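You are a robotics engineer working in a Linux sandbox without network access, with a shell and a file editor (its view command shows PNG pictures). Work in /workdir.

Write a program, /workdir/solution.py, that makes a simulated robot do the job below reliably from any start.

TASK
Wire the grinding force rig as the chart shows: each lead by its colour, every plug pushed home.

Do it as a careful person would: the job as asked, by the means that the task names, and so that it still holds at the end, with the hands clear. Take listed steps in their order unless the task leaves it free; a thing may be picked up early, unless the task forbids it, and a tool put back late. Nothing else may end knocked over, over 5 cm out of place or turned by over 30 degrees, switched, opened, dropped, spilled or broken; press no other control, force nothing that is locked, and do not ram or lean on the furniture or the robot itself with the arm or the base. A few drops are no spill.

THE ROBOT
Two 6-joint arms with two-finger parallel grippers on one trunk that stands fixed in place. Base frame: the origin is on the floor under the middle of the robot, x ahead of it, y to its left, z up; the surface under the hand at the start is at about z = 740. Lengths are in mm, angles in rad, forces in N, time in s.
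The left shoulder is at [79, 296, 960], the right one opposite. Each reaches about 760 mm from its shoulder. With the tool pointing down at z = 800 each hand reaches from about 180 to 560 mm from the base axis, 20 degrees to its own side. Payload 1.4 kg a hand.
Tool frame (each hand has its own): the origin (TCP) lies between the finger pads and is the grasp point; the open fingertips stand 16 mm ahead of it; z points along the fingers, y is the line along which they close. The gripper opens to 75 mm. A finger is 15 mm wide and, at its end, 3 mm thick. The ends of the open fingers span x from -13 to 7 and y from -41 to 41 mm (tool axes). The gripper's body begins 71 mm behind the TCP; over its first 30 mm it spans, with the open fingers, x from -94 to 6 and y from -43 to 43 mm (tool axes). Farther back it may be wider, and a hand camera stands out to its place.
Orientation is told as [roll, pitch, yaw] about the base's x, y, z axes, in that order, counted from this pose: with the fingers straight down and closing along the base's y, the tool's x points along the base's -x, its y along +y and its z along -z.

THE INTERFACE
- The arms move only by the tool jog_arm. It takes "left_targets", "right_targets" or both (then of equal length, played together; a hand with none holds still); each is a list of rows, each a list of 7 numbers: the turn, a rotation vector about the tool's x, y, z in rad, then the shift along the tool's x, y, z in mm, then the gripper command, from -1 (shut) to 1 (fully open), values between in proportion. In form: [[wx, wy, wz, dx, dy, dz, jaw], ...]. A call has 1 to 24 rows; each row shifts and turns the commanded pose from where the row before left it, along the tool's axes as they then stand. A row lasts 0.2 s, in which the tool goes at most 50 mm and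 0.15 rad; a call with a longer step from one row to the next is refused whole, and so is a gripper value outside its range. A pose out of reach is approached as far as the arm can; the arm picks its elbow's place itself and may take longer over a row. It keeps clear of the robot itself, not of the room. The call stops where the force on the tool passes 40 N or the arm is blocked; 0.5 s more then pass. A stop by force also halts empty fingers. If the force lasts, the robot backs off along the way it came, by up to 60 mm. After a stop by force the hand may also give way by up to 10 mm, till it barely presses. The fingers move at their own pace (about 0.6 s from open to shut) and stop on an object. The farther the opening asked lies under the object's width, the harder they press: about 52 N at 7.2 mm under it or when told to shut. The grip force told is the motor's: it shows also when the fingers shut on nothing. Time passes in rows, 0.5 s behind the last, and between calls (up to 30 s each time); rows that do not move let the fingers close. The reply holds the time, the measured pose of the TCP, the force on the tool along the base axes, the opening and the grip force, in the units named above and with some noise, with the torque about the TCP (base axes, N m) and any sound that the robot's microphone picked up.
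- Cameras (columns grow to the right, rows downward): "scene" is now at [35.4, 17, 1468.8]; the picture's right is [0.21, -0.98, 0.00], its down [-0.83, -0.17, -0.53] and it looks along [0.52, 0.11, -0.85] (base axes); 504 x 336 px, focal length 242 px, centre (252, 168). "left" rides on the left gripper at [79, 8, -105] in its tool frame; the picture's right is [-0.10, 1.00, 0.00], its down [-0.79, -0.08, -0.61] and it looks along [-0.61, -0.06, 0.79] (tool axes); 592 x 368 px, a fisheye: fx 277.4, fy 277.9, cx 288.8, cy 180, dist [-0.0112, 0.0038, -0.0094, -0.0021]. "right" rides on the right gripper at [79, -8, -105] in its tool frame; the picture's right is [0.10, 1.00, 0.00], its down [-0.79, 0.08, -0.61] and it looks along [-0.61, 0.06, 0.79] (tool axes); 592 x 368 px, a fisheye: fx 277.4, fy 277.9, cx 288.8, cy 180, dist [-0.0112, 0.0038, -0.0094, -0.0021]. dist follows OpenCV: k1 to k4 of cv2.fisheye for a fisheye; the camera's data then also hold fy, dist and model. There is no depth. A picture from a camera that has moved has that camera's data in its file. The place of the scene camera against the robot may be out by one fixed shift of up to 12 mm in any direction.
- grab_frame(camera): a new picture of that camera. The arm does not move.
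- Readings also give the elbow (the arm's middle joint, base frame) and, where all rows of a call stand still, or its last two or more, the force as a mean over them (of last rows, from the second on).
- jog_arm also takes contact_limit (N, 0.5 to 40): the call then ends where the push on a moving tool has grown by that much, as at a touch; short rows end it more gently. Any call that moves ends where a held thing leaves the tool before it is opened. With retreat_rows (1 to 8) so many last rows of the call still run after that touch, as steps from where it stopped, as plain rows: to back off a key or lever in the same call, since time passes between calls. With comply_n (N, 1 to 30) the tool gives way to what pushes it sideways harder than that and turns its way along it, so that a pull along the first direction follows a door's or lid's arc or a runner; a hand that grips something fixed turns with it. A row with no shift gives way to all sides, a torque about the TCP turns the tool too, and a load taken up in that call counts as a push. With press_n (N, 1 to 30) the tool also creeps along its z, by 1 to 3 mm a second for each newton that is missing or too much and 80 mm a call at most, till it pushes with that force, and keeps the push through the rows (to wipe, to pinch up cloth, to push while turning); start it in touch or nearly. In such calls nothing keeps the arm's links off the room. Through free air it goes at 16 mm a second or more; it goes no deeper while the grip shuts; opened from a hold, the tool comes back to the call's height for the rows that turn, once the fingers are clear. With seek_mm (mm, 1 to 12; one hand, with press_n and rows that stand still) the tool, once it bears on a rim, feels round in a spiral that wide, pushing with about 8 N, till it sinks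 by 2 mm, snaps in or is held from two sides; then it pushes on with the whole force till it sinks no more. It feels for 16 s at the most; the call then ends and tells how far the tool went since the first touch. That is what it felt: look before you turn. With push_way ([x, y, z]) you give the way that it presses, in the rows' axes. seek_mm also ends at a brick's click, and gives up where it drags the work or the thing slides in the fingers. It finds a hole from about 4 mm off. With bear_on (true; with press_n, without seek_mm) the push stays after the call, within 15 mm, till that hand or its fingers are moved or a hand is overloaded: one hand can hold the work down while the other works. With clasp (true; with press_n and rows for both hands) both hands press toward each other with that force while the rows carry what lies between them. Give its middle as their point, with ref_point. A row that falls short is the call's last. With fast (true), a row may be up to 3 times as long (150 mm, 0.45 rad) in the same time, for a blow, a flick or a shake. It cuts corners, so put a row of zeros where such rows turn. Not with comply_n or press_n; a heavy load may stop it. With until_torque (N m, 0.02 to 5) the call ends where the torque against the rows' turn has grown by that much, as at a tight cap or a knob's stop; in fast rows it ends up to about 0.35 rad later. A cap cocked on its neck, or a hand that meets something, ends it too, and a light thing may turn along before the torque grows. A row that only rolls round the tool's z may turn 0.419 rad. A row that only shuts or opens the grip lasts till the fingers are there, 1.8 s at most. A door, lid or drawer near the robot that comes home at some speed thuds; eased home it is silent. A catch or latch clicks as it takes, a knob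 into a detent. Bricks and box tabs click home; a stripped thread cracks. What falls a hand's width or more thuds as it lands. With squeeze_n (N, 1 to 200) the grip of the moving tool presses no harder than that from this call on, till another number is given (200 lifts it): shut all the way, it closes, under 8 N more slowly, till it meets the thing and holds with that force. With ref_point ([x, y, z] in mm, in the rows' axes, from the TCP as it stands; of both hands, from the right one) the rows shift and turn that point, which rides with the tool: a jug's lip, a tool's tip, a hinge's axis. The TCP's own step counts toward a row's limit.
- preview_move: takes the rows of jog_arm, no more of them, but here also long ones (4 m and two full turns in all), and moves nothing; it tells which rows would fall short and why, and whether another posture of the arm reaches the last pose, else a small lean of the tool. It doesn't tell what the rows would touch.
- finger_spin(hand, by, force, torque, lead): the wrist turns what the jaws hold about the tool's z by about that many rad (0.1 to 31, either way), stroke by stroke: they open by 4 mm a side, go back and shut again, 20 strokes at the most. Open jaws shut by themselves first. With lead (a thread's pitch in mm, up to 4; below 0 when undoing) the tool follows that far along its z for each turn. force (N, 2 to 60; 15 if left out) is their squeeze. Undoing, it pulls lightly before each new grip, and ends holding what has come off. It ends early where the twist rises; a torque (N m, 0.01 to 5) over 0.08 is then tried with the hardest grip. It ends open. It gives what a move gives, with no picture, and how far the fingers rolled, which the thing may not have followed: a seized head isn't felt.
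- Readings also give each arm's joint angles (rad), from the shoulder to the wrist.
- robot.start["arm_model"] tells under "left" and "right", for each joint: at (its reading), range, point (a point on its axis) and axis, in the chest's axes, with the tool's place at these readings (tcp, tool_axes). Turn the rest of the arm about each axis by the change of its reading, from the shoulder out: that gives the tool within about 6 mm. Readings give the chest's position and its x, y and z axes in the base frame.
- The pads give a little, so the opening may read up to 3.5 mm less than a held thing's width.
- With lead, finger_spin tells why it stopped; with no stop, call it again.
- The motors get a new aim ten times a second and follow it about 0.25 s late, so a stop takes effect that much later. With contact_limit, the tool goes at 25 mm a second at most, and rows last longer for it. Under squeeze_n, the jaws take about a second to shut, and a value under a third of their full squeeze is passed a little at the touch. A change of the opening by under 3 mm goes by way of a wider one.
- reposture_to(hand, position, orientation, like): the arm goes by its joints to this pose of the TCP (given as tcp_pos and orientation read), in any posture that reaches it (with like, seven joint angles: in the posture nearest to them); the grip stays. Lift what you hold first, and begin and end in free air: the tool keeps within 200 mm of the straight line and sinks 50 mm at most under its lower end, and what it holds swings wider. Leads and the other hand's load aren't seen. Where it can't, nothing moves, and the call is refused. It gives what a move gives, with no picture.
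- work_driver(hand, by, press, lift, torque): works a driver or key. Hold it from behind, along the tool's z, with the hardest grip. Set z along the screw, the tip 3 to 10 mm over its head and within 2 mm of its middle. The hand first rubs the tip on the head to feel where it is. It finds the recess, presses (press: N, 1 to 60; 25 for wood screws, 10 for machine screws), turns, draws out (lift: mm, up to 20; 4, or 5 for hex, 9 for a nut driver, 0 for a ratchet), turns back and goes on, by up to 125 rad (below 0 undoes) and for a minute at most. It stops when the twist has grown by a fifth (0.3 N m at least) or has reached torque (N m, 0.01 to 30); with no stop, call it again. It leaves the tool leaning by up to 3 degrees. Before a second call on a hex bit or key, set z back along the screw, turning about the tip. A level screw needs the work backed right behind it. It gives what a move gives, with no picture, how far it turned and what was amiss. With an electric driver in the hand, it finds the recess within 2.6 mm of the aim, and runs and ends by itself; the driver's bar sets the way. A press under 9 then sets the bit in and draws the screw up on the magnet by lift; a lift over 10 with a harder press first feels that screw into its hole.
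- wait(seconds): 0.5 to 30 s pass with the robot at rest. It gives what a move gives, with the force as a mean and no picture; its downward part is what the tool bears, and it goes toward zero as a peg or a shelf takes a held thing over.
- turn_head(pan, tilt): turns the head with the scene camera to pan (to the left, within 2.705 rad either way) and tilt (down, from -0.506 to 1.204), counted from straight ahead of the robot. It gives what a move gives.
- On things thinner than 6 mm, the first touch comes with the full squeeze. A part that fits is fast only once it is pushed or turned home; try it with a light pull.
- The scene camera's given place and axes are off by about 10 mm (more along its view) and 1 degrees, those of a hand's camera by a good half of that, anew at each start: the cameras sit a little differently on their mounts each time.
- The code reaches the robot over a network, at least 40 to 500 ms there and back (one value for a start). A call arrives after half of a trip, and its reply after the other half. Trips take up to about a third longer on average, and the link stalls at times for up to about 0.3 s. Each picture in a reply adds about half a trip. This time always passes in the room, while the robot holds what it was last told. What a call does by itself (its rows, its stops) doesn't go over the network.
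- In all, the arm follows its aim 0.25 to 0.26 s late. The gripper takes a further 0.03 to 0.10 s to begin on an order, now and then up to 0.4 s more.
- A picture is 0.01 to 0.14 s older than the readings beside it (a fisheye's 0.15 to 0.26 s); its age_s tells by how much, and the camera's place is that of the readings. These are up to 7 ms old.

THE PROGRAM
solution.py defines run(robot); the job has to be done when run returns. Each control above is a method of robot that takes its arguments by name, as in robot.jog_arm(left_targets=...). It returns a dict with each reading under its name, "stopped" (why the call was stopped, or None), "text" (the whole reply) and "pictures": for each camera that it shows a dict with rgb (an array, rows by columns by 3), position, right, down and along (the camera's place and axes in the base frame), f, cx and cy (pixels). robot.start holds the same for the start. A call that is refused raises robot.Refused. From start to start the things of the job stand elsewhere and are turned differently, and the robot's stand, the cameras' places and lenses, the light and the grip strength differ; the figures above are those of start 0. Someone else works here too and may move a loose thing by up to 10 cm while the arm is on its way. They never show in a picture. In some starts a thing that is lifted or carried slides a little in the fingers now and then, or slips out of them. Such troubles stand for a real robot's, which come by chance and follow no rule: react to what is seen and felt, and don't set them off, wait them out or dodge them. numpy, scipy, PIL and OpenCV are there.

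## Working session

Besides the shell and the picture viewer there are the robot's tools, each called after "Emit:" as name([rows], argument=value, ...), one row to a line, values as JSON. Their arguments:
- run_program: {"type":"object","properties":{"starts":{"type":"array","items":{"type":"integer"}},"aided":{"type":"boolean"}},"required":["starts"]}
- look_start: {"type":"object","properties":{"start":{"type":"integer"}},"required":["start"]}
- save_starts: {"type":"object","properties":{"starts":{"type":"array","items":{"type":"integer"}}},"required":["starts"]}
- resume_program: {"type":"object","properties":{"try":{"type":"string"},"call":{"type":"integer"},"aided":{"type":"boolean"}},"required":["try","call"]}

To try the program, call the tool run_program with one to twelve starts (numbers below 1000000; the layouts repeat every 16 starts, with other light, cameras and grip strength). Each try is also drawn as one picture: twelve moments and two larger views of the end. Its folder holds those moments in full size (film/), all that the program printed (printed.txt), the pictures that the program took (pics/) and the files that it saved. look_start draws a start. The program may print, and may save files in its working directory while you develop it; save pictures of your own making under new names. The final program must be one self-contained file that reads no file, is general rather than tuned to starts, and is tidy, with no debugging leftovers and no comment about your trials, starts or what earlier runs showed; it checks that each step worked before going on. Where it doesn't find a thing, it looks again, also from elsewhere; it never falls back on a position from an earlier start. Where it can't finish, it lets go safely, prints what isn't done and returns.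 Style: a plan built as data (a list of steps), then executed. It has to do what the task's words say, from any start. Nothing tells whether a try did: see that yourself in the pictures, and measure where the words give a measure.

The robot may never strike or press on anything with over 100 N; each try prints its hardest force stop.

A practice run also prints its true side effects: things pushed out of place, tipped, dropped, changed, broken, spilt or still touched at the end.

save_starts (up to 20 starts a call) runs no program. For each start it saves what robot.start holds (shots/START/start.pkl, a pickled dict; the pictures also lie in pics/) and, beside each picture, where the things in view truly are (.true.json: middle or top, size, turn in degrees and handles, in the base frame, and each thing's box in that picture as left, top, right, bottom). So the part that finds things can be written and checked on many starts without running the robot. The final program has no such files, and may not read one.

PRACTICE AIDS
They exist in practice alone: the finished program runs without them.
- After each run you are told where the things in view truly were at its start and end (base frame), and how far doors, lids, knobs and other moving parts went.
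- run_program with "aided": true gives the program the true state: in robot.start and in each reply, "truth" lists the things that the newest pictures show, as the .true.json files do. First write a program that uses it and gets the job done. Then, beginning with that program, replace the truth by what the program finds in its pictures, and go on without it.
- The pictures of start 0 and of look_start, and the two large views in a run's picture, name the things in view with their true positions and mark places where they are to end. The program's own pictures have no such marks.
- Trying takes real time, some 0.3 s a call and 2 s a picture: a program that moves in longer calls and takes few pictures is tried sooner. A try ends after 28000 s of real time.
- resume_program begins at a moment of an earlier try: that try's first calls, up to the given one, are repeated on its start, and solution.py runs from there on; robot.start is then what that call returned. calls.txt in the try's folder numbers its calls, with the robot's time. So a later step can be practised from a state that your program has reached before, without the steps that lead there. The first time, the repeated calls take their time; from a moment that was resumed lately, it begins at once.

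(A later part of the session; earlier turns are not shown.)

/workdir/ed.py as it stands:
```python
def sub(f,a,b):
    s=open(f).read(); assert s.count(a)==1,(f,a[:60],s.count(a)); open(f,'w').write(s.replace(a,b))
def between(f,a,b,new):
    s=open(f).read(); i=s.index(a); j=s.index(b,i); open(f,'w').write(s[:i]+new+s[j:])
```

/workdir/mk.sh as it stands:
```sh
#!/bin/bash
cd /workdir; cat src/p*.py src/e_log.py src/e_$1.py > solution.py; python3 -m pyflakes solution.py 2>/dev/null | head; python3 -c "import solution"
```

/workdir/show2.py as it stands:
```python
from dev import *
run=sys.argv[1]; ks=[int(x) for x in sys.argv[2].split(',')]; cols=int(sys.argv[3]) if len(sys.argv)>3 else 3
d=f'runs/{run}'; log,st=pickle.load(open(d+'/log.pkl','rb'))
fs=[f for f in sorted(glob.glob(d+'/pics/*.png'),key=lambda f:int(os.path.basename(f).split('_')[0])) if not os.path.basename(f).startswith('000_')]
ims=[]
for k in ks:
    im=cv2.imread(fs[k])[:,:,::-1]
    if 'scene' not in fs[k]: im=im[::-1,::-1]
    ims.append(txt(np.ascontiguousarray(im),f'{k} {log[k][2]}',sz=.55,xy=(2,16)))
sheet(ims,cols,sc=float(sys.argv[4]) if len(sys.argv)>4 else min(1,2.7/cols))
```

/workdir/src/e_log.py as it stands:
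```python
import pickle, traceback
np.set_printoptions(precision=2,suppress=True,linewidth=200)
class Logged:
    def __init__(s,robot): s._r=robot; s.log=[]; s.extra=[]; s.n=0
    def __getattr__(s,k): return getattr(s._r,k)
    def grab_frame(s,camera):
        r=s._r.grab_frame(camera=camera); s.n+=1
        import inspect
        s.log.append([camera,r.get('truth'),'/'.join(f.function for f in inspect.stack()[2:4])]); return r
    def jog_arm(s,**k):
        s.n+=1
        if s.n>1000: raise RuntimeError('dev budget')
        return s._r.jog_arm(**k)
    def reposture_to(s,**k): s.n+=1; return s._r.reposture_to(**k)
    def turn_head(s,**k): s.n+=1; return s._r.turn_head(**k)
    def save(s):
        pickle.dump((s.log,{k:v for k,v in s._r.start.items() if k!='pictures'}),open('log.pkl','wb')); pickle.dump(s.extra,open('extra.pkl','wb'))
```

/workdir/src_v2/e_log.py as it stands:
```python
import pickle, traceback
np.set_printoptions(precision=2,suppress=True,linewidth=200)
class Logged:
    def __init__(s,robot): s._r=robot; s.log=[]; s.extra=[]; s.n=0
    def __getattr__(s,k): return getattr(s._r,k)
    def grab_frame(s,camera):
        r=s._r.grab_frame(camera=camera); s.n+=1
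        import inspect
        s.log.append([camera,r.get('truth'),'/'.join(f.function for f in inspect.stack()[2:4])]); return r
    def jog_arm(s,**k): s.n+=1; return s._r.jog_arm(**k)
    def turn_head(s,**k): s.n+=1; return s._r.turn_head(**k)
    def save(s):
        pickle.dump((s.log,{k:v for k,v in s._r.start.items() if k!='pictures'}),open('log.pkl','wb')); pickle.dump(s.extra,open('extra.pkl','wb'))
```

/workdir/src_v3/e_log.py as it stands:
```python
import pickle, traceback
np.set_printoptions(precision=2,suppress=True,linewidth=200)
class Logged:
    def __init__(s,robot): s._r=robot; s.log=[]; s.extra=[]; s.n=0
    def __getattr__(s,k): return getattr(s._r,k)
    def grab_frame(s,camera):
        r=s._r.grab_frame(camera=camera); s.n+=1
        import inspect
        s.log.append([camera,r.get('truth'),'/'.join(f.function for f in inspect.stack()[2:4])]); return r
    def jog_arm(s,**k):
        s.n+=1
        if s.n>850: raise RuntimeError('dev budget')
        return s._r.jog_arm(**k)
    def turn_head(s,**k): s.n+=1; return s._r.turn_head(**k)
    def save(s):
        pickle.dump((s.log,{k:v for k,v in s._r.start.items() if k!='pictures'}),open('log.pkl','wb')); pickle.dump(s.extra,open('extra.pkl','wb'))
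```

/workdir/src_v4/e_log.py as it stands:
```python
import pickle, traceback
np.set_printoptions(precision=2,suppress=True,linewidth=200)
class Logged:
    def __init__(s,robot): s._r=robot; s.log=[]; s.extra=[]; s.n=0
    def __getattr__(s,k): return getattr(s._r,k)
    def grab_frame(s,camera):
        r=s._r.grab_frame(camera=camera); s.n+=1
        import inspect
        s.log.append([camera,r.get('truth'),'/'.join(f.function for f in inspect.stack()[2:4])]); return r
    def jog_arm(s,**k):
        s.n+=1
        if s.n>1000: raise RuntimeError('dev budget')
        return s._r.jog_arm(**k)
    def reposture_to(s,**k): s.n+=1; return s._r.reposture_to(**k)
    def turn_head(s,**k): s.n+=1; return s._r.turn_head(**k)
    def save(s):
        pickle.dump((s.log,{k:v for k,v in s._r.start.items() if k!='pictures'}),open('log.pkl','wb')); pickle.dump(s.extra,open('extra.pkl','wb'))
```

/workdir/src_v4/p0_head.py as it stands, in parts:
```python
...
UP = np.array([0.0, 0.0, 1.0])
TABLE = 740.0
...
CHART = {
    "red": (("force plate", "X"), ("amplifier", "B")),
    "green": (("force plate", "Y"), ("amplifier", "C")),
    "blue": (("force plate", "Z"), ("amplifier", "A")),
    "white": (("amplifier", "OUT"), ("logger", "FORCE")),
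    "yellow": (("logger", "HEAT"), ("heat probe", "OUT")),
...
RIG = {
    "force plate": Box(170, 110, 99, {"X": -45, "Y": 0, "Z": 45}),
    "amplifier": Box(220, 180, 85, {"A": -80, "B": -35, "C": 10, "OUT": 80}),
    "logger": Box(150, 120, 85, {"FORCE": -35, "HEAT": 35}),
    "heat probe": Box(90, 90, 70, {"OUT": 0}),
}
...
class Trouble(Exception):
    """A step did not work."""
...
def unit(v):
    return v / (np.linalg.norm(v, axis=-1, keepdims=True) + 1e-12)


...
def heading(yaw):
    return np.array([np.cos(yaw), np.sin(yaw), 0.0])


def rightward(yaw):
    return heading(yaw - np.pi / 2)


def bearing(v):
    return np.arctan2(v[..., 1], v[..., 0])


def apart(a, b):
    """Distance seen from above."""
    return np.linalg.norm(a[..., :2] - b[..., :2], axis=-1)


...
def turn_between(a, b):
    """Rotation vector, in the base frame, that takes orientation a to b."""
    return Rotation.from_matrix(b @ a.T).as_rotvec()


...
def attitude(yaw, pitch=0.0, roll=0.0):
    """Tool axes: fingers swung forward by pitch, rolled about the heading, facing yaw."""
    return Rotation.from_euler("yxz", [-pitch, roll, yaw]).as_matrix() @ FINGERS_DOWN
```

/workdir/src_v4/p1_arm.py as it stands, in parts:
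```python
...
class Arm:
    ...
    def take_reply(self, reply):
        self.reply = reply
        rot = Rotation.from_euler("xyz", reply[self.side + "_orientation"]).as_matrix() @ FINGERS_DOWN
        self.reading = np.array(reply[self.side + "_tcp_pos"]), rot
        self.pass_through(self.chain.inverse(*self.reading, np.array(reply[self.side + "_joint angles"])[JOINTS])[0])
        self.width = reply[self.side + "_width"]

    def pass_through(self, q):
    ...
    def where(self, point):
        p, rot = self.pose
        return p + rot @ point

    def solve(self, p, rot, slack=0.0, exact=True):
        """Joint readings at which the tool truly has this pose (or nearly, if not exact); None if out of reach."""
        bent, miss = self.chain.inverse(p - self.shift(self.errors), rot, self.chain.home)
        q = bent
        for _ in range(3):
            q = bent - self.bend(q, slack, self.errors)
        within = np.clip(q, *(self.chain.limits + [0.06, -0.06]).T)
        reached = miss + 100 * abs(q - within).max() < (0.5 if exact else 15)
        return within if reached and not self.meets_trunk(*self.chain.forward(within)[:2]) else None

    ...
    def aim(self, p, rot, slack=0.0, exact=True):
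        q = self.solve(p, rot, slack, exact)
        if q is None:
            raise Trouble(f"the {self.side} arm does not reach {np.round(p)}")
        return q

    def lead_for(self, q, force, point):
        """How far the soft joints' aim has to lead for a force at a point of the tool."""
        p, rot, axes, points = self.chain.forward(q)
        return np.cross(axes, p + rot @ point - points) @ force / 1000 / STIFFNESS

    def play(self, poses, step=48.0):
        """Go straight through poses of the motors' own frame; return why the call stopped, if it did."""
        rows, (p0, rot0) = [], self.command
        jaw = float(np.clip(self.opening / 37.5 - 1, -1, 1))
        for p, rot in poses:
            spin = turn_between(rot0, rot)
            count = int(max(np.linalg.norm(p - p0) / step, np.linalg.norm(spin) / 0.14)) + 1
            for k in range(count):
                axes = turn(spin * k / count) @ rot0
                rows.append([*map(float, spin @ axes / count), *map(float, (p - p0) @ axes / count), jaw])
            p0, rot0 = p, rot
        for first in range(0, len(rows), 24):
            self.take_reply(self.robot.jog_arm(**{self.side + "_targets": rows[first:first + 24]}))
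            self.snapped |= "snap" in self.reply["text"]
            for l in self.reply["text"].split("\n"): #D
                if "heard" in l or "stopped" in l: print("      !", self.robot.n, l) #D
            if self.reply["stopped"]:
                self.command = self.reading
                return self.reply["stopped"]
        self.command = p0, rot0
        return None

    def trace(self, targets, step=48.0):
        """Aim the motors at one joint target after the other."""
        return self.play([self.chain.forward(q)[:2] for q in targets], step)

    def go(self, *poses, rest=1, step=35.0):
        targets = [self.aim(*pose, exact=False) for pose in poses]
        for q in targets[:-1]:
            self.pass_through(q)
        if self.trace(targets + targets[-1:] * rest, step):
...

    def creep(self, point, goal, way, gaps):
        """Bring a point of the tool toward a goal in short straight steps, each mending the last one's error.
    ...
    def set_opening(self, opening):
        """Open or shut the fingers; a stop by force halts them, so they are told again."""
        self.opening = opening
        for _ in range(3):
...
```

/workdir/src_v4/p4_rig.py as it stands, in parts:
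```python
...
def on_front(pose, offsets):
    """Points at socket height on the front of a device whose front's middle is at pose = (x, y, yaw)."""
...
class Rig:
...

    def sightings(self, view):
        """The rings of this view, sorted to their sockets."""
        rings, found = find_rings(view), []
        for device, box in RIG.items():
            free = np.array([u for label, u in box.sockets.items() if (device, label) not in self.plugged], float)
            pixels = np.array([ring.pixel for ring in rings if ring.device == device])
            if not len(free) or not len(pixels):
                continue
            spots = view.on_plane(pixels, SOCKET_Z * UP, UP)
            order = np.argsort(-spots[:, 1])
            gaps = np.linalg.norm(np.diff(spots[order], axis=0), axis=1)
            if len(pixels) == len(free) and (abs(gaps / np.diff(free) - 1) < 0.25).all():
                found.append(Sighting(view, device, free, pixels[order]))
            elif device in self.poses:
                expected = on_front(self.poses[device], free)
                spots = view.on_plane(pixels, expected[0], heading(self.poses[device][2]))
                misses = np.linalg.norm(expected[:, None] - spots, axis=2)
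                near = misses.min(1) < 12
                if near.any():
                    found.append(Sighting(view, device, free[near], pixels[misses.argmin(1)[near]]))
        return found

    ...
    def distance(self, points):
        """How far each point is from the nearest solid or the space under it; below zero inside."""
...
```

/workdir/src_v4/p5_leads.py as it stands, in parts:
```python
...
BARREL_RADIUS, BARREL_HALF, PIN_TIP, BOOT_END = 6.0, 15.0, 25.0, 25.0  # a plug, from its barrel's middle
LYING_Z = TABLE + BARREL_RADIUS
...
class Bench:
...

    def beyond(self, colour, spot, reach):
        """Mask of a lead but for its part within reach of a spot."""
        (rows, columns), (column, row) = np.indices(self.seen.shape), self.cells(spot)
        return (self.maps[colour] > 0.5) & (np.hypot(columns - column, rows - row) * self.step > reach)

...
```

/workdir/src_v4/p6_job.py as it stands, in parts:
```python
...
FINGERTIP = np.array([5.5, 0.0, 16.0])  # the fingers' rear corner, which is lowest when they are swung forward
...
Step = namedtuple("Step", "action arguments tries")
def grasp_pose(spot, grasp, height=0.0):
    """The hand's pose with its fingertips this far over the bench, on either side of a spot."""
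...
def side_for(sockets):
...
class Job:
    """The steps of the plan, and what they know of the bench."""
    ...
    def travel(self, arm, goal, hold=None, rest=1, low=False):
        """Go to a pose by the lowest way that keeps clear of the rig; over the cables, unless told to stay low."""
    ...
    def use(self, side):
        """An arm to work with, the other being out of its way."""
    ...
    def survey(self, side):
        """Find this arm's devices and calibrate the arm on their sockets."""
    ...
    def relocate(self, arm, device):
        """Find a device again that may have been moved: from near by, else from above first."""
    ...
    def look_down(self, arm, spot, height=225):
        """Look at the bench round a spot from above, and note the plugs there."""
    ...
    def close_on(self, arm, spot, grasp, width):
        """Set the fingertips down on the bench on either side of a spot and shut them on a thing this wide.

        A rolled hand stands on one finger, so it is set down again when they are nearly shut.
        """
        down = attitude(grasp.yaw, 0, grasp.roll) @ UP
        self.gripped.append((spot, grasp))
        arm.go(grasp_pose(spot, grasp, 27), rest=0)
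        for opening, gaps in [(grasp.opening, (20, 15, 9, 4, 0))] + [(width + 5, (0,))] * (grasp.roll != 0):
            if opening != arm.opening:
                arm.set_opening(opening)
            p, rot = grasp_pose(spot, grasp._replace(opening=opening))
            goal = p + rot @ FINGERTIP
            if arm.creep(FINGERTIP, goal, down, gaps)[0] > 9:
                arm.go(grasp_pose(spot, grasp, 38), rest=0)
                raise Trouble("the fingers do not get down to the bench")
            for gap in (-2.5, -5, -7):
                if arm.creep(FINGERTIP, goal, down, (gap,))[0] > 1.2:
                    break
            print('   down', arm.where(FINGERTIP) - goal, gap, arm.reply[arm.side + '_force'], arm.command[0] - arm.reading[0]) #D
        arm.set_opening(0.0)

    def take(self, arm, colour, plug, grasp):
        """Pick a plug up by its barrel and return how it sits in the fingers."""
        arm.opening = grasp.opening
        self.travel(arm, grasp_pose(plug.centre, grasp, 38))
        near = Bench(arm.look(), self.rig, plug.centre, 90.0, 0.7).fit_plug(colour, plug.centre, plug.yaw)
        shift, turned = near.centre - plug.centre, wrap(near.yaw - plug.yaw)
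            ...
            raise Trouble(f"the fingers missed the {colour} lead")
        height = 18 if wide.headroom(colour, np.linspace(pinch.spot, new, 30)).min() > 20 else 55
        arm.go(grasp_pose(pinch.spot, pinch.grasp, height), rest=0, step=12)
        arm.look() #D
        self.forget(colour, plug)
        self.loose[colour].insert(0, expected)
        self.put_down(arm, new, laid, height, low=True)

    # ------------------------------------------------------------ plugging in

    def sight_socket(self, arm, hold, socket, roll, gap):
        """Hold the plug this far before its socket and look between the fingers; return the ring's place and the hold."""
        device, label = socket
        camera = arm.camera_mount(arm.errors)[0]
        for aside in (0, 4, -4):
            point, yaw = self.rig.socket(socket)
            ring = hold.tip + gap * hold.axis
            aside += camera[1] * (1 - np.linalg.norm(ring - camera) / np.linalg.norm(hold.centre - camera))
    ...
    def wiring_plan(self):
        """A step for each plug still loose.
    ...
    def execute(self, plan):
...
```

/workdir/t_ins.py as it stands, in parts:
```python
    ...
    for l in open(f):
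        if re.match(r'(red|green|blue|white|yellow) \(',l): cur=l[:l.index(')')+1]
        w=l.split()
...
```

Emit:
run_program(starts=[4], aided=true)

```text
start 4: the program ran to its end; ended at 94 s after 85 calls; force stops 0; side effects: none; picture: runs/038_start4/film.png
truly, at the start (base frame, mm): red lead middle [523.0, 335.0, 742.0]; red plug middle [565.0, 536.0, 746.0], turned -11.0 degrees; red plug middle [481.0, 135.0, 746.0], turned -12.0 degrees; green lead middle [419.0, 265.0, 742.0]; green plug middle [420.0, 469.0, 746.0], turned 0.0 degrees; green plug middle [418.0, 60.0, 746.0], turned 0.0 degrees; blue lead middle [354.0, 337.0, 742.0]; blue plug middle [392.0, 538.0, 746.0], turned -11.0 degrees; blue plug middle [315.0, 136.0, 746.0], turned -11.0 degrees; white lead middle [350.0, -122.0, 742.0]; white plug middle [343.0, 22.0, 746.0], turned 3.0 degrees; white plug middle [358.0, -267.0, 746.0], turned 3.0 degrees; yellow lead middle [385.0, -54.0, 742.0]; yellow plug middle [375.0, 90.0, 746.0], turned 4.0 degrees; yellow plug middle [394.0, -199.0, 746.0], turned 4.0 degrees; logger middle [576.0, -83.0, 782.0], turned -87.0 degrees
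truly, at the end (base frame, mm): red lead middle [523.0, 336.0, 742.0]; red plug middle [565.0, 536.0, 746.0], turned -12.0 degrees; red plug middle [481.0, 135.0, 746.0], turned -12.0 degrees; green lead middle [419.0, 265.0, 742.0]; green plug middle [420.0, 469.0, 746.0], turned 0.0 degrees; green plug middle [418.0, 60.0, 746.0], turned 0.0 degrees; blue lead middle [354.0, 337.0, 742.0]; blue plug middle [315.0, 136.0, 746.0], turned -11.0 degrees; white lead middle [350.0, -122.0, 742.0]; white plug middle [343.0, 22.0, 746.0], turned 3.0 degrees; white plug middle [358.0, -267.0, 746.0], turned 3.0 degrees; yellow lead middle [385.0, -54.0, 742.0]; yellow plug middle [375.0, 90.0, 746.0], turned 4.0 degrees; yellow plug middle [394.0, -199.0, 746.0], turned 4.0 degrees; force plate middle [612.0, 398.0, 790.0], turned -63.0 degrees; amplifier middle [618.0, 122.0, 782.0], turned -91.0 degrees
7 -0.08]
pose [ 1.53 13.57 -0.08] centre [3.86 9.68]
      lag [-8.3  0.8 -5.4] [-0.01  0.08  0.  ]
pic 12
   26.2 [-0.25  0.46  1.43] [-1.1, 0.4, 1.0] [-10.92  -0.74  -2.03]
   20.9 [-0.29  0.54  0.67] [-3.2, -2.1, 2.3] [-9.24  0.13 -2.3 ]
   21.0 [-0.21  0.4   4.39] [-5.9, -3.1, 2.8] [-3.47  3.32  1.5 ]
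   21.0 [-0.2   0.38  7.9 ] [-6.1, -3.5, 3.8] [2.12 6.58 6.22]
   20.8 [ 0.06 -0.11 11.42] [-8.3, -4.7, 4.4] [ 7.71  9.22 11.99]
   20.8 [ 0.04 -0.08 13.72] [-9.9, -4.4, 4.6] [13.39 12.32 17.61]
   20.5 [ 0.15 -0.27 15.04] [-10.5, -5.1, 4.3] [18.95 15.03 22.93]
   20.4 [ 0.25 -0.45 15.94] [-12.0, -6.4, 5.6] [24.65 17.78 28.24]
   20.2 [ 0.25 -0.46 16.2 ] [-11.9, -6.0, 3.9] [30.18 20.68 33.22]
   20.3 [ 0.21 -0.38 17.88] [-13.3, -7.1, 5.1] [35.91 23.67 39.68]
   20.3 [ 0.17 -0.31 17.24] [-12.7, -7.1, 2.1] [41.73 26.79 44.25]
   16.4 [ 1.66 -3.06 16.7 ] [-12.3, -5.5, 0.1] [45.74 25.33 48.92]
   17.9 [ 1.97 -3.64 16.75] [-19.4, -8.5, 3.1] [53.49 27.75 54.03]
   19.6 [ 2.37 -4.37 16.17] [-20.7, -8.1, 2.4] [61.44 29.89 58.55]
   21.6 [ 2.35 -4.34 15.86] [-22.2, -9.3, 4.3] [69.5  32.61 63.2 ]
   23.9 [ 2.68 -4.96 15.02] [-24.8, -9.4, 5.3] [78.06 34.95 67.26]
   25.6 [ 2.82 -5.21 14.1 ] [-25.5, -8.9, 5.3] [86.12 37.19 70.97]
   27.5 [ 3.21 -5.92 13.42] [-26.8, -10.9, 7.3] [94.52 39.06 74.7 ]
   29.7 [ 3.4  -6.28 13.01] [-31.0, -10.8, 7.7] [103.14  41.12  78.52]
   31.3 [ 3.57 -6.59 11.91] [-31.0, -11.4, 8.8] [111.42  42.87  81.52]
   33.1 [ 3.8  -7.01 10.97] [-35.4, -11.4, 10.4] [119.84  44.52  84.4 ]
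      ! 76 stopped in row 1 (left hand): the arm was blocked (hand on something outside); the commanded pose is now the measured one
stop
   relocate force plate
      lag [-10.   -4.9   6.3] [-0.02  0.08 -0.  ]
      lag [-12.9  -2.6   5.1] [-0.02  0.08 -0.01]
      lag [-12.1  -2.4   2.7] [-0.03  0.09 -0.01]
   moved [ 1.01  3.4  -0.03]
pose [ 2.55 16.97 -0.11] centre [ 5.55 11.78]
   ASTRAY [-12.58  -1.76  -7.96] [510.12 418.71 874.64] 84
Traceback (most recent call last):
  File "solution.py", line 1664, in run
    try: _exp(robot)
         ~~~~^^^^^^^
  File "solution.py", line 1661, in _exp
    job.look_down(arm,corner); print('pic',len(robot.log)-1)
    ~~~~~~~~~~~~~^^^^^^^^^^^^
  File "solution.py", line 1202, in look_down
    self.travel(arm, pose)
    ~~~~~~~~~~~^^^^^^^^^^^
  File "solution.py", line 1050, in travel
    raise Trouble(f"the {arm.side} arm did not get to {np.round(goal[0])}")
<run_path>.Trouble: the left arm did not get to [510. 419. 875.]
```

```bash
cd /workdir && grep -v lag runs/038_start4/printed.txt | head -32; python3 show2.py 038_start4 8,12,10,14 2
```

```text
left 8 14 [0.33 0.41 0.47 0.5 ] {'force plate': array([559.89, 356.04,   0.58]), 'amplifier': array([526.19, 122.07,  -0.01])}
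   23.3 [-0.31  0.47  0.29] [-1.1, -0.5, 0.4] [-0.65  1.25 -2.81]
   21.2 [-0.21  0.31  1.27] [-4.4, -0.7, 2.8] [ 3.21  3.82 -1.83]
   21.0 [ 0.03 -0.04  5.27] [-6.9, -3.7, 4.8] [8.61 7.04 2.45]
   20.9 [ 0.09 -0.14  9.47] [-6.4, -2.6, 2.9] [13.98 10.46  8.14]
   20.7 [ 0.25 -0.38 12.39] [-6.1, -4.2, 3.1] [19.47 13.64 13.78]
   20.6 [ 0.36 -0.55 14.57] [-8.2, -4.6, 3.7] [24.9  16.86 19.6 ]
   20.5 [ 0.57 -0.87 15.39] [-7.3, -5.1, 0.7] [30.57 19.82 24.67]
   20.2 [ 0.8  -1.22 18.32] [-9.2, -5.6, 2.2] [36.1  22.69 32.18]
   19.9 [ 1.19 -1.82 17.67] [-13.7, -7.2, 3.2] [41.9  25.15 36.98]
   21.1 [ 1.6  -2.45 17.39] [-15.0, -8.1, 3.0] [49.01 28.44 42.08]
   23.1 [ 2.17 -3.31 17.21] [-16.8, -9.2, 4.6] [56.95 31.53 47.2 ]
   24.9 [ 2.56 -3.93 16.77] [-18.5, -11.5, 4.1] [64.76 34.67 52.06]
   26.6 [ 2.91 -4.45 16.46] [-20.4, -10.5, 4.2] [72.59 37.62 56.89]
   28.5 [ 3.35 -5.12 15.81] [-21.5, -9.8, 3.9] [80.72 40.31 61.33]
   30.3 [ 3.92 -6.   16.01] [-24.6, -12.4, 7.7] [89.09 42.61 66.47]
   32.5 [ 4.13 -6.32 14.61] [-24.4, -12.3, 5.9] [97.52 45.34 70.07]
   21.0 [  9.05 -13.85  13.94] [-20.8, -6.2, 1.9] [99.72 33.37 73.76]
   22.3 [  9.61 -14.71  13.02] [-25.8, -8.1, 4.8] [109.5   32.85  77.24]
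   24.7 [  9.76 -14.94  11.5 ] [-29.2, -8.9, 6.3] [119.74  33.06  79.94]
   26.7 [ 10.11 -15.47  10.  ] [-29.9, -7.6, 6.9] [130.03  32.71  82.29]
   28.4 [ 10.59 -16.21   8.59] [-35.9, -9.0, 8.8] [140.22  32.1   84.29]
      ! 43 stopped in row 1 (left hand): the arm was blocked (hand on something outside); the commanded pose is now the measured one
stop
   relocate force plate
   moved [ 1.53 13.57 -0.08]
pose [ 1.53 13.57 -0.08] centre [3.86 9.68]
pic 12
   26.2 [-0.25  0.46  1.43] [-1.1, 0.4, 1.0] [-10.92  -0.74  -2.03]
   20.9 [-0.29  0.54  0.67] [-3.2, -2.1, 2.3] [-9.24  0.13 -2.3 ]
   21.0 [-0.21  0.4   4.39] [-5.9, -3.1, 2.8] [-3.47  3.32  1.5 ]
   21.0 [-0.2   0.38  7.9 ] [-6.1, -3.5, 3.8] [2.12 6.58 6.22]
```

View /workdir/v/a.png

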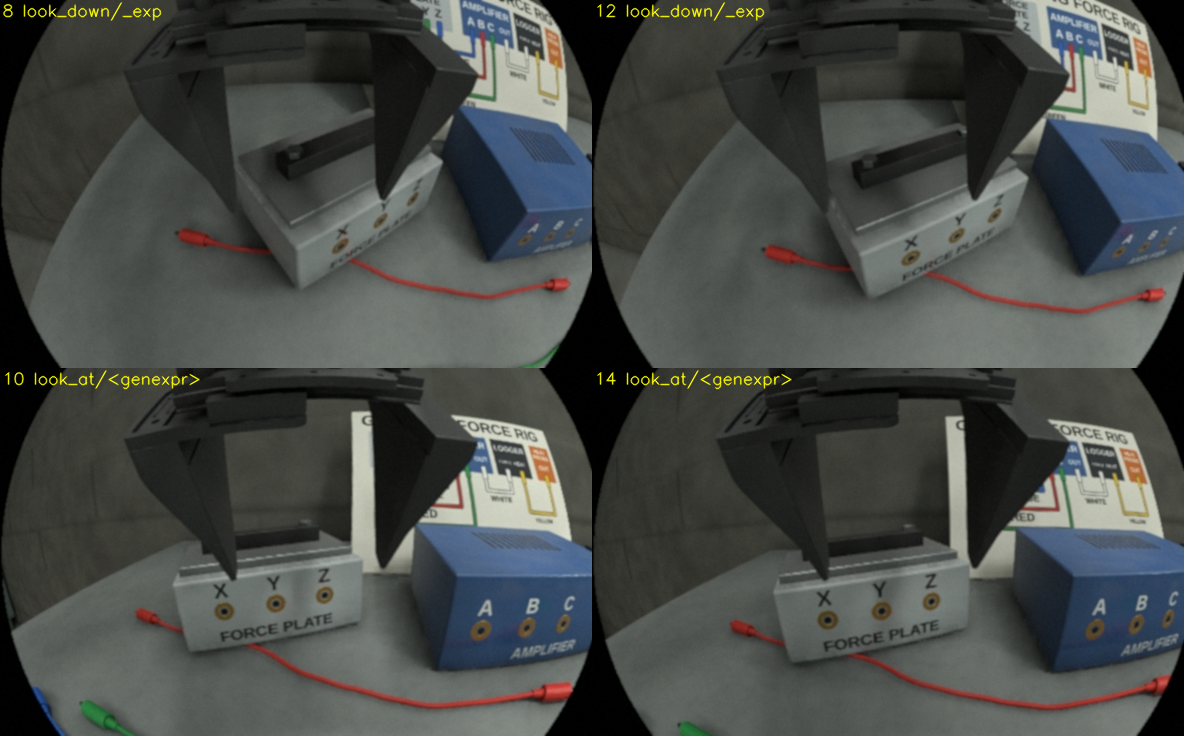

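```bash
cd /workdir && cat > src/e_push.py <<'E'
def _exp(robot):
    job=Job(robot); job.survey('left'); arm=job.arms['left']; rig=job.rig; dev='force plate'
    first=rig.poses[dev].copy()
    corner=on_front(first,-85.0)*[1,1,0]+LYING_Z*UP
    job.look_down(arm,corner)
    for step in range(3):
        pose=rig.poses[dev]; yaw=pose[2]
        spot=on_front(pose,-68.0)+10*UP
        pivot=on_front(pose,85.0)+110*heading(yaw)
        way=unit(np.cross(UP,pivot-spot)*[1,1,0]); print('way',way)
        rot=attitude(yaw,1.1); tip=np.array([0,0,16.])
        arm.opening=0.0
        job.travel(arm,(spot-25*heading(yaw)-rot@tip,rot))
        arm.creep(tip,spot,heading(yaw),(15,8,3))
        force=6; gone=0
        for _ in range(25):
            q=arm.aim(spot+(gone+3)*way-rot@tip,rot,arm.slack,exact=False)
            if arm.trace([q+arm.lead_for(q,force*way,tip)]*2): print('stop'); break
            d=arm.where(tip)-spot; now=d@way
            print('  ',force,round(now,1),d-now*way,arm.reply['left_force'],turn_between(rot,arm.pose[1]))
            if now<gone+2: force+=2
            gone=max(gone,now)
            if gone>24 or force>26: break
        arm.go((spot+gone*way-25*heading(yaw)-rot@tip,rot))
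        job.relocate(arm,dev)
        print('pose',rig.poses[dev]-first, 'centre', rig.poses[dev][:2]+55*heading(rig.poses[dev][2])[:2]-first[:2]-55*heading(first[2])[:2])
        job.look_down(arm,corner); print('pic',len(robot.log)-1)
def run(robot):
    robot=Logged(robot); import sys; robot.out=sys.stdout;  sys.stdout=open('trace.txt','w',buffering=1)
    try: _exp(robot)
    except Exception: traceback.print_exc()
    robot.save(); sys.stdout=robot.out
E
./mk.sh push
```

```text
(no output)
```

Emit:
run_program(starts=[4], aided=true)

```text
start 4: the program ran to its end; ended at 103 s after 84 calls; force stops 0; side effects: none; picture: runs/039_start4/film.png
truly, at the start (base frame, mm): red lead middle [523.0, 335.0, 742.0]; red plug middle [565.0, 536.0, 746.0], turned -11.0 degrees; red plug middle [481.0, 135.0, 746.0], turned -12.0 degrees; green lead middle [419.0, 265.0, 742.0]; green plug middle [420.0, 469.0, 746.0], turned 0.0 degrees; green plug middle [418.0, 60.0, 746.0], turned 0.0 degrees; blue lead middle [354.0, 337.0, 742.0]; blue plug middle [392.0, 538.0, 746.0], turned -11.0 degrees; blue plug middle [315.0, 136.0, 746.0], turned -11.0 degrees; white lead middle [350.0, -122.0, 742.0]; white plug middle [343.0, 22.0, 746.0], turned 3.0 degrees; white plug middle [358.0, -267.0, 746.0], turned 3.0 degrees; yellow lead middle [385.0, -54.0, 742.0]; yellow plug middle [375.0, 90.0, 746.0], turned 4.0 degrees; yellow plug middle [394.0, -199.0, 746.0], turned 4.0 degrees; logger middle [576.0, -83.0, 782.0], turned -87.0 degrees
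truly, at the end (base frame, mm): red lead middle [525.0, 337.0, 742.0]; red plug middle [565.0, 538.0, 746.0], turned -11.0 degrees; red plug middle [481.0, 136.0, 746.0], turned -12.0 degrees; green lead middle [419.0, 265.0, 742.0]; green plug middle [420.0, 469.0, 746.0], turned 0.0 degrees; green plug middle [418.0, 60.0, 746.0], turned 0.0 degrees; blue lead middle [354.0, 337.0, 742.0]; blue plug middle [392.0, 538.0, 746.0], turned -11.0 degrees; blue plug middle [315.0, 136.0, 746.0], turned -11.0 degrees; white lead middle [350.0, -122.0, 742.0]; white plug middle [343.0, 22.0, 746.0], turned 3.0 degrees; white plug middle [358.0, -267.0, 746.0], turned 3.0 degrees; yellow lead middle [385.0, -54.0, 742.0]; yellow plug middle [375.0, 90.0, 746.0], turned 4.0 degrees; yellow plug middle [394.0, -199.0, 746.0], turned 4.0 degrees; force plate middle [615.0, 405.0, 790.0], turned -68.0 degrees
```

```bash
cd /workdir && grep -v lag runs/039_start4/trace.txt; python3 show2.py 039_start4 8,12,16,20 2
```

```text
left 8 14 [0.24 0.32 0.34 0.39] {'force plate': array([559.7 , 355.93,   0.58]), 'amplifier': array([526.16, 122.13,  -0.01])}
way [ 0.36  0.93 -0.  ]
   6 0.5 [-5.07  1.96 -1.2 ] [-5.9, -7.3, 1.3] [0.01 0.01 0.01]
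   8 1.5 [-5.67  2.19 -1.19] [-7.0, -9.0, 1.8] [0.02 0.01 0.01]
   10 7.1 [-8.98  3.47 -1.11] [-5.7, -8.9, 1.9] [0.02 0.02 0.03]
   10 7.9 [-9.32  3.6  -1.36] [-11.0, -12.6, 3.8] [0.02 0.02 0.02]
   12 8.9 [-9.86  3.81 -1.36] [-12.8, -13.7, 5.7] [0.02 0.02 0.02]
   14 10.1 [-10.98   4.24  -1.47] [-13.1, -15.5, 4.3] [0.03 0.03 0.02]
   16 11.2 [-11.51   4.45  -1.39] [-14.0, -17.4, 4.1] [0.03 0.03 0.02]
   18 82.8 [-31.9   12.33  42.43] [-0.6, 0.3, -0.7] [ 0.13 -0.11  0.25]
   relocate force plate
   moved [-0.53 15.47 -0.1 ]
pose [-0.53 15.47 -0.1 ] centre [ 2.18 10.85]
pic 12
way [ 0.45  0.89 -0.  ]
   6 1.2 [-4.27  2.15 -1.04] [-7.9, -6.6, 1.7] [0.01 0.01 0.01]
   8 2.1 [-4.91  2.47 -0.97] [-8.5, -9.7, 2.9] [0.01 0.01 0.01]
   10 5.8 [-7.15  3.6  -0.48] [-9.1, -9.8, 2.6] [0.02 0.01 0.02]
   10 6.8 [-8.21  4.13 -1.47] [-12.2, -11.3, 4.7] [0.02 0.02 0.02]
   12 9.1 [-10.37   5.22  -1.98] [-12.9, -11.0, 3.0] [0.02 0.03 0.03]
   12 9.5 [-10.69   5.38  -2.09] [-13.1, -14.4, 4.5] [0.02 0.03 0.03]
   14 10.3 [-10.98   5.53  -1.84] [-14.1, -14.6, 3.5] [0.02 0.03 0.03]
   16 12.3 [-12.74   6.41  -2.07] [-15.3, -15.7, 3.8] [0.03 0.03 0.04]
   16 13.5 [-14.26   7.18  -3.17] [-16.9, -16.1, 5.3] [0.03 0.04 0.04]
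   18 92.8 [-30.23  15.21  63.66] [0.7, 0.8, -0.8] [ 0.16 -0.17  0.26]
   relocate force plate
   moved [ 0.41  6.85 -0.05]
pose [-0.13 22.32 -0.15] centre [ 3.81 15.19]
pic 16
way [ 0.49  0.87 -0.  ]
   6 1.9 [-4.53  2.58  0.36] [-7.1, -4.7, 1.2] [ 0.02 -0.    0.02]
   8 3.4 [-5.34  3.04 -0.09] [-8.6, -8.4, 1.3] [0.02 0.01 0.02]
   10 6.9 [-7.3   4.15 -0.01] [-10.7, -9.9, 3.0] [0.02 0.01 0.03]
   10 8.4 [-8.75  4.97 -1.32] [-11.3, -10.7, 3.9] [0.02 0.02 0.03]
   12 10.1 [-9.93  5.64 -1.8 ] [-12.5, -13.4, 4.1] [0.02 0.03 0.03]
   14 11.8 [-11.91   6.77  -2.43] [-15.0, -14.4, 4.3] [0.02 0.03 0.03]
   16 13.1 [-12.5    7.11  -2.52] [-15.9, -15.7, 5.0] [0.02 0.03 0.03]
   18 93.7 [-29.23  16.62  68.24] [0.5, 0.7, -1.0] [ 0.17 -0.19  0.25]
   relocate force plate
   moved [ 2.19  6.02 -0.05]
pose [ 2.06 28.34 -0.19] centre [ 6.98 18.93]
pic 20
```

View /workdir/v/a.png

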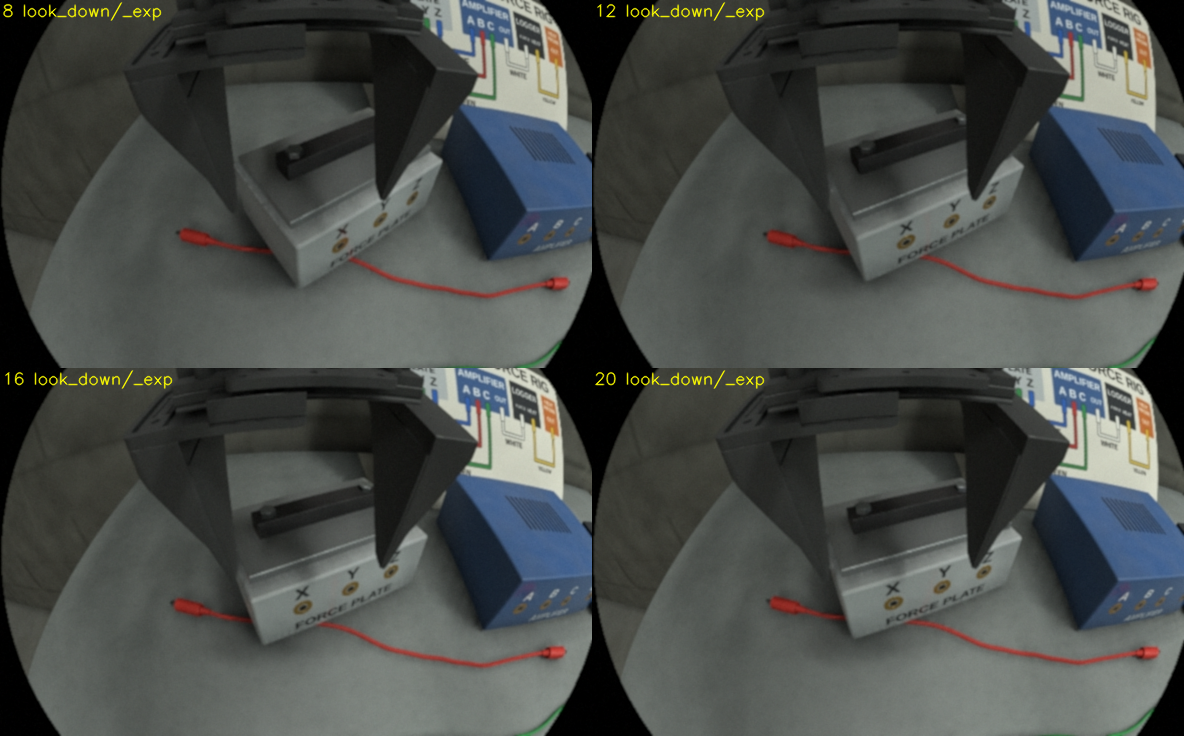

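```bash
cd /workdir && cat > solution.py <<'E'
def run(robot):
    print(robot.start['text']); print(robot.start.keys())
E
```

```text
(no output)
```

Emit:
resume_program(try="035_start45", call=415)

```text
start 45: the program ran to its end; ended at 570 s after 0 calls; force stops 0; side effects: none; picture: runs/040_start45/film.png
truly, at the start (base frame, mm): red lead middle [439.0, 369.0, 742.0]; red plug middle [445.0, 574.0, 746.0], turned -2.0 degrees; red plug middle [433.0, 165.0, 746.0], turned -2.0 degrees; green lead middle [337.0, 218.0, 742.0]; green plug middle [381.0, 417.0, 746.0], turned -12.0 degrees; green plug middle [293.0, 18.0, 746.0], turned -12.0 degrees; blue lead middle [236.0, 218.0, 742.0]; blue plug middle [242.0, 423.0, 746.0], turned -1.0 degrees; blue plug middle [231.0, 13.0, 746.0], turned -2.0 degrees; white lead middle [394.0, -63.0, 742.0]; white plug middle [407.0, 81.0, 746.0], turned -5.0 degrees; white plug middle [382.0, -207.0, 746.0], turned -5.0 degrees; yellow lead middle [316.0, -102.0, 742.0]; yellow plug middle [357.0, 37.0, 746.0], turned -16.0 degrees; yellow plug middle [276.0, -241.0, 746.0], turned -16.0 degrees; force plate middle [550.0, 391.0, 789.0], turned -62.0 degrees
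truly, at the end (base frame, mm): red lead middle [364.0, 273.0, 758.0]; red plug middle [467.0, 398.0, 780.0], turned -61.0 degrees; red plug middle [454.0, 185.0, 780.0], turned 91.0 degrees; green lead middle [375.0, 231.0, 762.0]; green plug middle [488.0, 358.0, 779.0], turned -58.0 degrees; green plug middle [452.0, 139.0, 780.0], turned 90.0 degrees; blue lead middle [236.0, 218.0, 742.0]; blue plug middle [242.0, 423.0, 746.0], turned -1.0 degrees; blue plug middle [231.0, 13.0, 746.0], turned -2.0 degrees; white lead middle [395.0, -5.0, 769.0]; white plug middle [450.0, 70.0, 780.0], turned -90.0 degrees; white plug middle [487.0, -43.0, 780.0], turned 96.0 degrees; yellow lead middle [445.0, -189.0, 765.0]; yellow plug middle [490.0, -113.0, 779.0], turned -80.0 degrees; yellow plug middle [541.0, -230.0, 779.0], turned 81.0 degrees; logger middle [564.0, -75.0, 782.0], turned -87.0 degrees
time: 570.4
left_tcp_pos: [229.3, 4.6, 817.9]
left_orientation: [-0.002, -0.513, -1.237]
left_force: [1.0, -1.7, -0.3]
left_wrist_torque: [0.0, -0.01, -0.01]
left_width: 25.8
left_grip_force: 0.0
left_joint angles: [1.023, 0.211, 0.0, 2.334, 0.094, 1.464, -0.188]
left_elbow: [99.1, 236.1, 1218.0]
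left hand out of reach, approached as far as the arm can: row 8 (row 8: the arm would meet the robot's body; short by 8.0 mm and 0.122 rad)
right_tcp_pos: [209.6, -536.7, 988.4]
right_orientation: [0.01, -0.215, -0.858]
right_force: [-0.4, 1.0, -1.4]
right_wrist_torque: [-0.01, 0.02, -0.05]
right_width: 23.6
right_grip_force: 0.1
right_joint angles: [-1.009, 0.002, 0.0, 1.775, 1.154, 1.529, -0.147]
right_elbow: [71.0, -317.0, 1224.0]
left joints allow a turn about the tool's z of: [0.873, -2.269]
chest position: [0.0, 0.2, 960.0]
chest axes: [[1.0, 0.0, 0.0], [0.0, 1.0, 0.0], [0.0, 0.0, 1.0]]
head pan, tilt: [0.353, 1.103]
dict_keys(['stopped', 'text', 'time', 'left_tcp_pos', 'left_orientation', 'left_force', 'left_wrist_torque', 'left_width', 'left_grip_force', 'left_joint angles', 'left_elbow', 'left hand out of reach, approached as far as the arm can', 'right_tcp_pos', 'right_orientation', 'right_force', 'right_wrist_torque', 'right_width', 'right_grip_force', 'right_joint angles', 'right_elbow', "left joints allow a turn about the tool's z of", 'chest position', 'chest axes', 'head pan, tilt', 'pictures', 'arm_model'])
```

```bash
cd /workdir && cat runs/0{28,32,35}_start*/trace.txt | grep -E '^(connect|inspect|survey|search|park) ' | sed -E 's/^[a-z]+ [a-z]+: //; s/[0-9.-]+//g; s/(red|green|blue|white|yellow)/C/' | cut -c1-90 | sort | uniq -c | sort -rn; echo; grep -H '   near' runs/0{28,32,35}_start*/trace.txt | awk '{ if ($6<0.45 || $3>12 || $3<-12 || $4>6 || $4<-6) print }'; echo; grep -H '   hold' runs/0{32,35}_start*/trace.txt | awk '{ if ($3>3.5 || $3<-3.5 || $4>3.5 || $4<-3.5 || $5<0.4) print }'; grep -h heard runs/0{28,32,35}_start*/trace.txt | sed 's/.*heard//' | sort | uniq -c
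```

```text
     17 the fingers do not get down to the bench
     11 the C plug does not go in
      8 there is no way to lay the C plug free
      8 socket B of the amplifier is not where it was
      7 the right arm cannot look at [  ]
      5 the logger is not found again
      3 the C plug is not seen where it was
      3 socket HEAT of the logger is not where it was
      2 the left arm was stopped: stopped in row  (left hand): the force on the tool passed its li
      2 the left arm did not get to [   ]
      2 the fingers missed the C lead
      1 the right arm was stopped: stopped in row  (right hand): the arm was blocked (arm near the
      1 the amplifier is not found again
      1 socket A of the amplifier is not where it was
      1 no end of the C lead can be taken

runs/028_start16/trace.txt:   near -9.7 3.3 -3.1 0.3219694
runs/028_start16/trace.txt:   near -10.3 2.7 -6.3 0.33397657
runs/028_start19/trace.txt:   near 8.9 5.6 1.0 0.41604427
runs/028_start21/trace.txt:   near 12.6 2.7 0.1 0.7438781
runs/028_start22/trace.txt:   near -4.2 -0.4 -0.4 0.115930766
runs/028_start22/trace.txt:   near -4.1 -0.4 -0.5 0.09379688
runs/028_start25/trace.txt:   near -1.1 -0.4 0.3 0.24555743
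runs/028_start25/trace.txt:   near 0.9 -0.4 -0.1 0.22306243
runs/032_start36/trace.txt:   near 12.5 3.8 2.1 0.6768462

runs/032_start29/trace.txt:   hold -4.25 -3.75 1.6
runs/032_start29/trace.txt:   hold 6.0 7.0 0.86
runs/032_start36/trace.txt:   hold 3.75 0.0 2.02
runs/032_start39/trace.txt:   hold -1.0 -4.0 1.08
runs/032_start39/trace.txt:   hold 1.0 3.75 0.94
runs/035_start32/trace.txt:   hold 2.75 4.0 2.8
runs/035_start35/trace.txt:   hold 3.75 0.0 1.41
runs/035_start35/trace.txt:   hold -3.75 -2.0 0.52
runs/035_start44/trace.txt:   hold 3.5 3.75 2.32
runs/035_start45/trace.txt:   hold 4.25 4.25 1.19
runs/035_start45/trace.txt:   hold 4.75 4.75 2.78
    301 : snap
      1 : thud
```

```bash
cd /workdir && python3 - <<'E'
from ed import *
sub('src/p4_rig.py','''    def sightings(self, view):
''','''    def corner(self, device, end):
        """A device's left (-1) or right (1) front corner on the bench, and the ways along its front and its side."""
        pose = self.poses[device]
        return on_front(pose, end * RIG[device].width / 2) * [1, 1, 0] + TABLE * UP, -end * rightward(pose[2]), heading(pose[2])

    def sightings(self, view):
''')
sub('src/p5_leads.py','''    def beyond(self, colour, spot, reach):
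''','''    def runs_under(self, colour, corner, along, back):
        """Whether a lead meets both sides of a device's corner without going round it."""
        steps = np.arange(0, 100.0)[:, None]
        lines = np.array([steps * along - 8 * back, steps * back - 8 * along, -0.3 * steps * (along + back)])
        at_front, at_side, round_it = self.at(self.maps[colour], corner + lines).max(1) > 0.5
        return at_front and at_side and not round_it

    def beyond(self, colour, spot, reach):
''')
sub('src/p6_job.py','''    # ------------------------------------------------------------ plugging in
''','''    def nudge(self, arm, device, end, angle):
        """Push a device's front corner back with the shut fingers, so that it swings about the corner opposite."""
        corner, along, back = self.rig.corner(device, end)
        spot, tip, rot = corner + 28 * along + 55 * UP, FINGERTIP * UP, attitude(bearing(back), 1.1)
        ready = spot - 25 * back - rot @ tip, rot
        arm.opening = 0.0
        self.travel(arm, ready)
        arm.creep(tip, spot, back, (15, 8, 3))
        force, gone = 8, 0.0
        while force < 27 and gone < angle * (RIG[device].width - 28):
            at = arm.where(tip) * [1, 1, 0] + spot[2] * UP
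            q = arm.aim(at + 2 * back - rot @ tip, rot, arm.slack, exact=False)
            if arm.trace([q + arm.lead_for(q, force * unit(back - 0.2 * along), tip)] * 2):
                break
            last, gone = gone, max(gone, (arm.where(tip) - spot) @ back + 3)
            print('   nudge', force, gone, (arm.where(tip) - spot) @ along, arm.where(tip)[2] - spot[2], arm.force) #D
            force += 2 * (gone < last + 1)
        arm.go((arm.pose[0] - 25 * back, rot))
        self.relocate(arm, device)

    def uncover(self, colour):
        """If a device stands on a lead, swing it off the lead by as little as will do."""
        rig, plugs = self.rig, self.loose[colour][:2]
        line = np.linspace(plugs[0].centre, plugs[-1].centre, 60) if plugs else None
        if not plugs or rig.distance(line).min() > 20:
            return
        nearest = line[rig.distance(line).argmin()]
        device, end = min(product(rig.poses, (-1, 1)), key=lambda corner: apart(rig.corner(*corner)[0], nearest))
        arm, box = self.use(side_for([(device, None)])), RIG[device]
        first_yaw, limit = rig.poses[device][2], min(0.44, 86 / np.hypot(box.width, box.depth))
        for _ in range(7):
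            corner = rig.corner(device, end)
            if not self.look_down(arm, corner[0] + BARREL_RADIUS * UP).runs_under(colour, *corner):
                return
            angle = min(0.11, limit - abs(rig.poses[device][2] - first_yaw))
            print('   UNDER', device, end, angle, 'pic', len(self.robot.log) - 1) #D
            if angle < 0.02:
                break
            self.nudge(arm, device, end, angle)
        raise Trouble(f"the {device} stands on the {colour} lead")

    # ------------------------------------------------------------ plugging in
''')
sub('src/p6_job.py','''    for _ in range(3):
        plan = job.wiring_plan()''','''    job.execute([Step(job.uncover, (colour,), 1) for colour in CHART])
    for _ in range(3):
        plan = job.wiring_plan()''')
sub('src/p1_arm.py','''        self.width = reply[self.side + "_width"]
''','''        self.width, self.force = reply[self.side + "_width"], np.array(reply[self.side + "_force"])
''')
sub('src/p1_arm.py','''if "heard" in l or "stopped" in l:''','''if "heard" in l or "stopped" in l or "reach" in l:''')
between('src/p6_job.py','''        arm.go(grasp_pose(spot, grasp, 27), rest=0)
        for opening, gaps''','''        arm.set_opening(0.0)

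    def take(''','''XXX''') if False else None
s=open('src/p6_job.py').read()
a=s.index('        arm.go(grasp_pose(spot, grasp, 27), rest=0)\n'); b=s.index('        arm.set_opening(0.0)\n\n    def take(')
s=s[:a]+'''        arm.go(grasp_pose(spot, grasp, 27), rest=0)

        def lower(opening, gaps):
            p, rot = grasp_pose(spot, grasp._replace(opening=opening))
            return arm.creep(FINGERTIP, p + rot @ FINGERTIP, down, gaps)[0]

        lower(grasp.opening, (20, 15, 9))
        in_air = arm.force
        for opening, gaps in [(grasp.opening, (4.5, 1))] + [(width + 5, (0,))] * (grasp.roll != 0):
            if opening != arm.opening:
                arm.set_opening(opening)
            for gap in (*gaps, -2.5, -5, -7):
                short = lower(opening, (gap,))
                if gap < 0 and short > 1.2 or (in_air - arm.force) @ down > 9:
                    break
            print('   down', 0, 0, round(short + gap, 1), gap, arm.force, arm.command[0] - arm.reading[0], in_air[2]) #D
            if short + gap > 9:
                arm.go(grasp_pose(spot, grasp, 38), rest=0)
                raise Trouble("the fingers do not get down to the bench")
'''+s[b:]
open('src/p6_job.py','w').write(s)
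E
./mk.sh try
```

```text
(no output)
```

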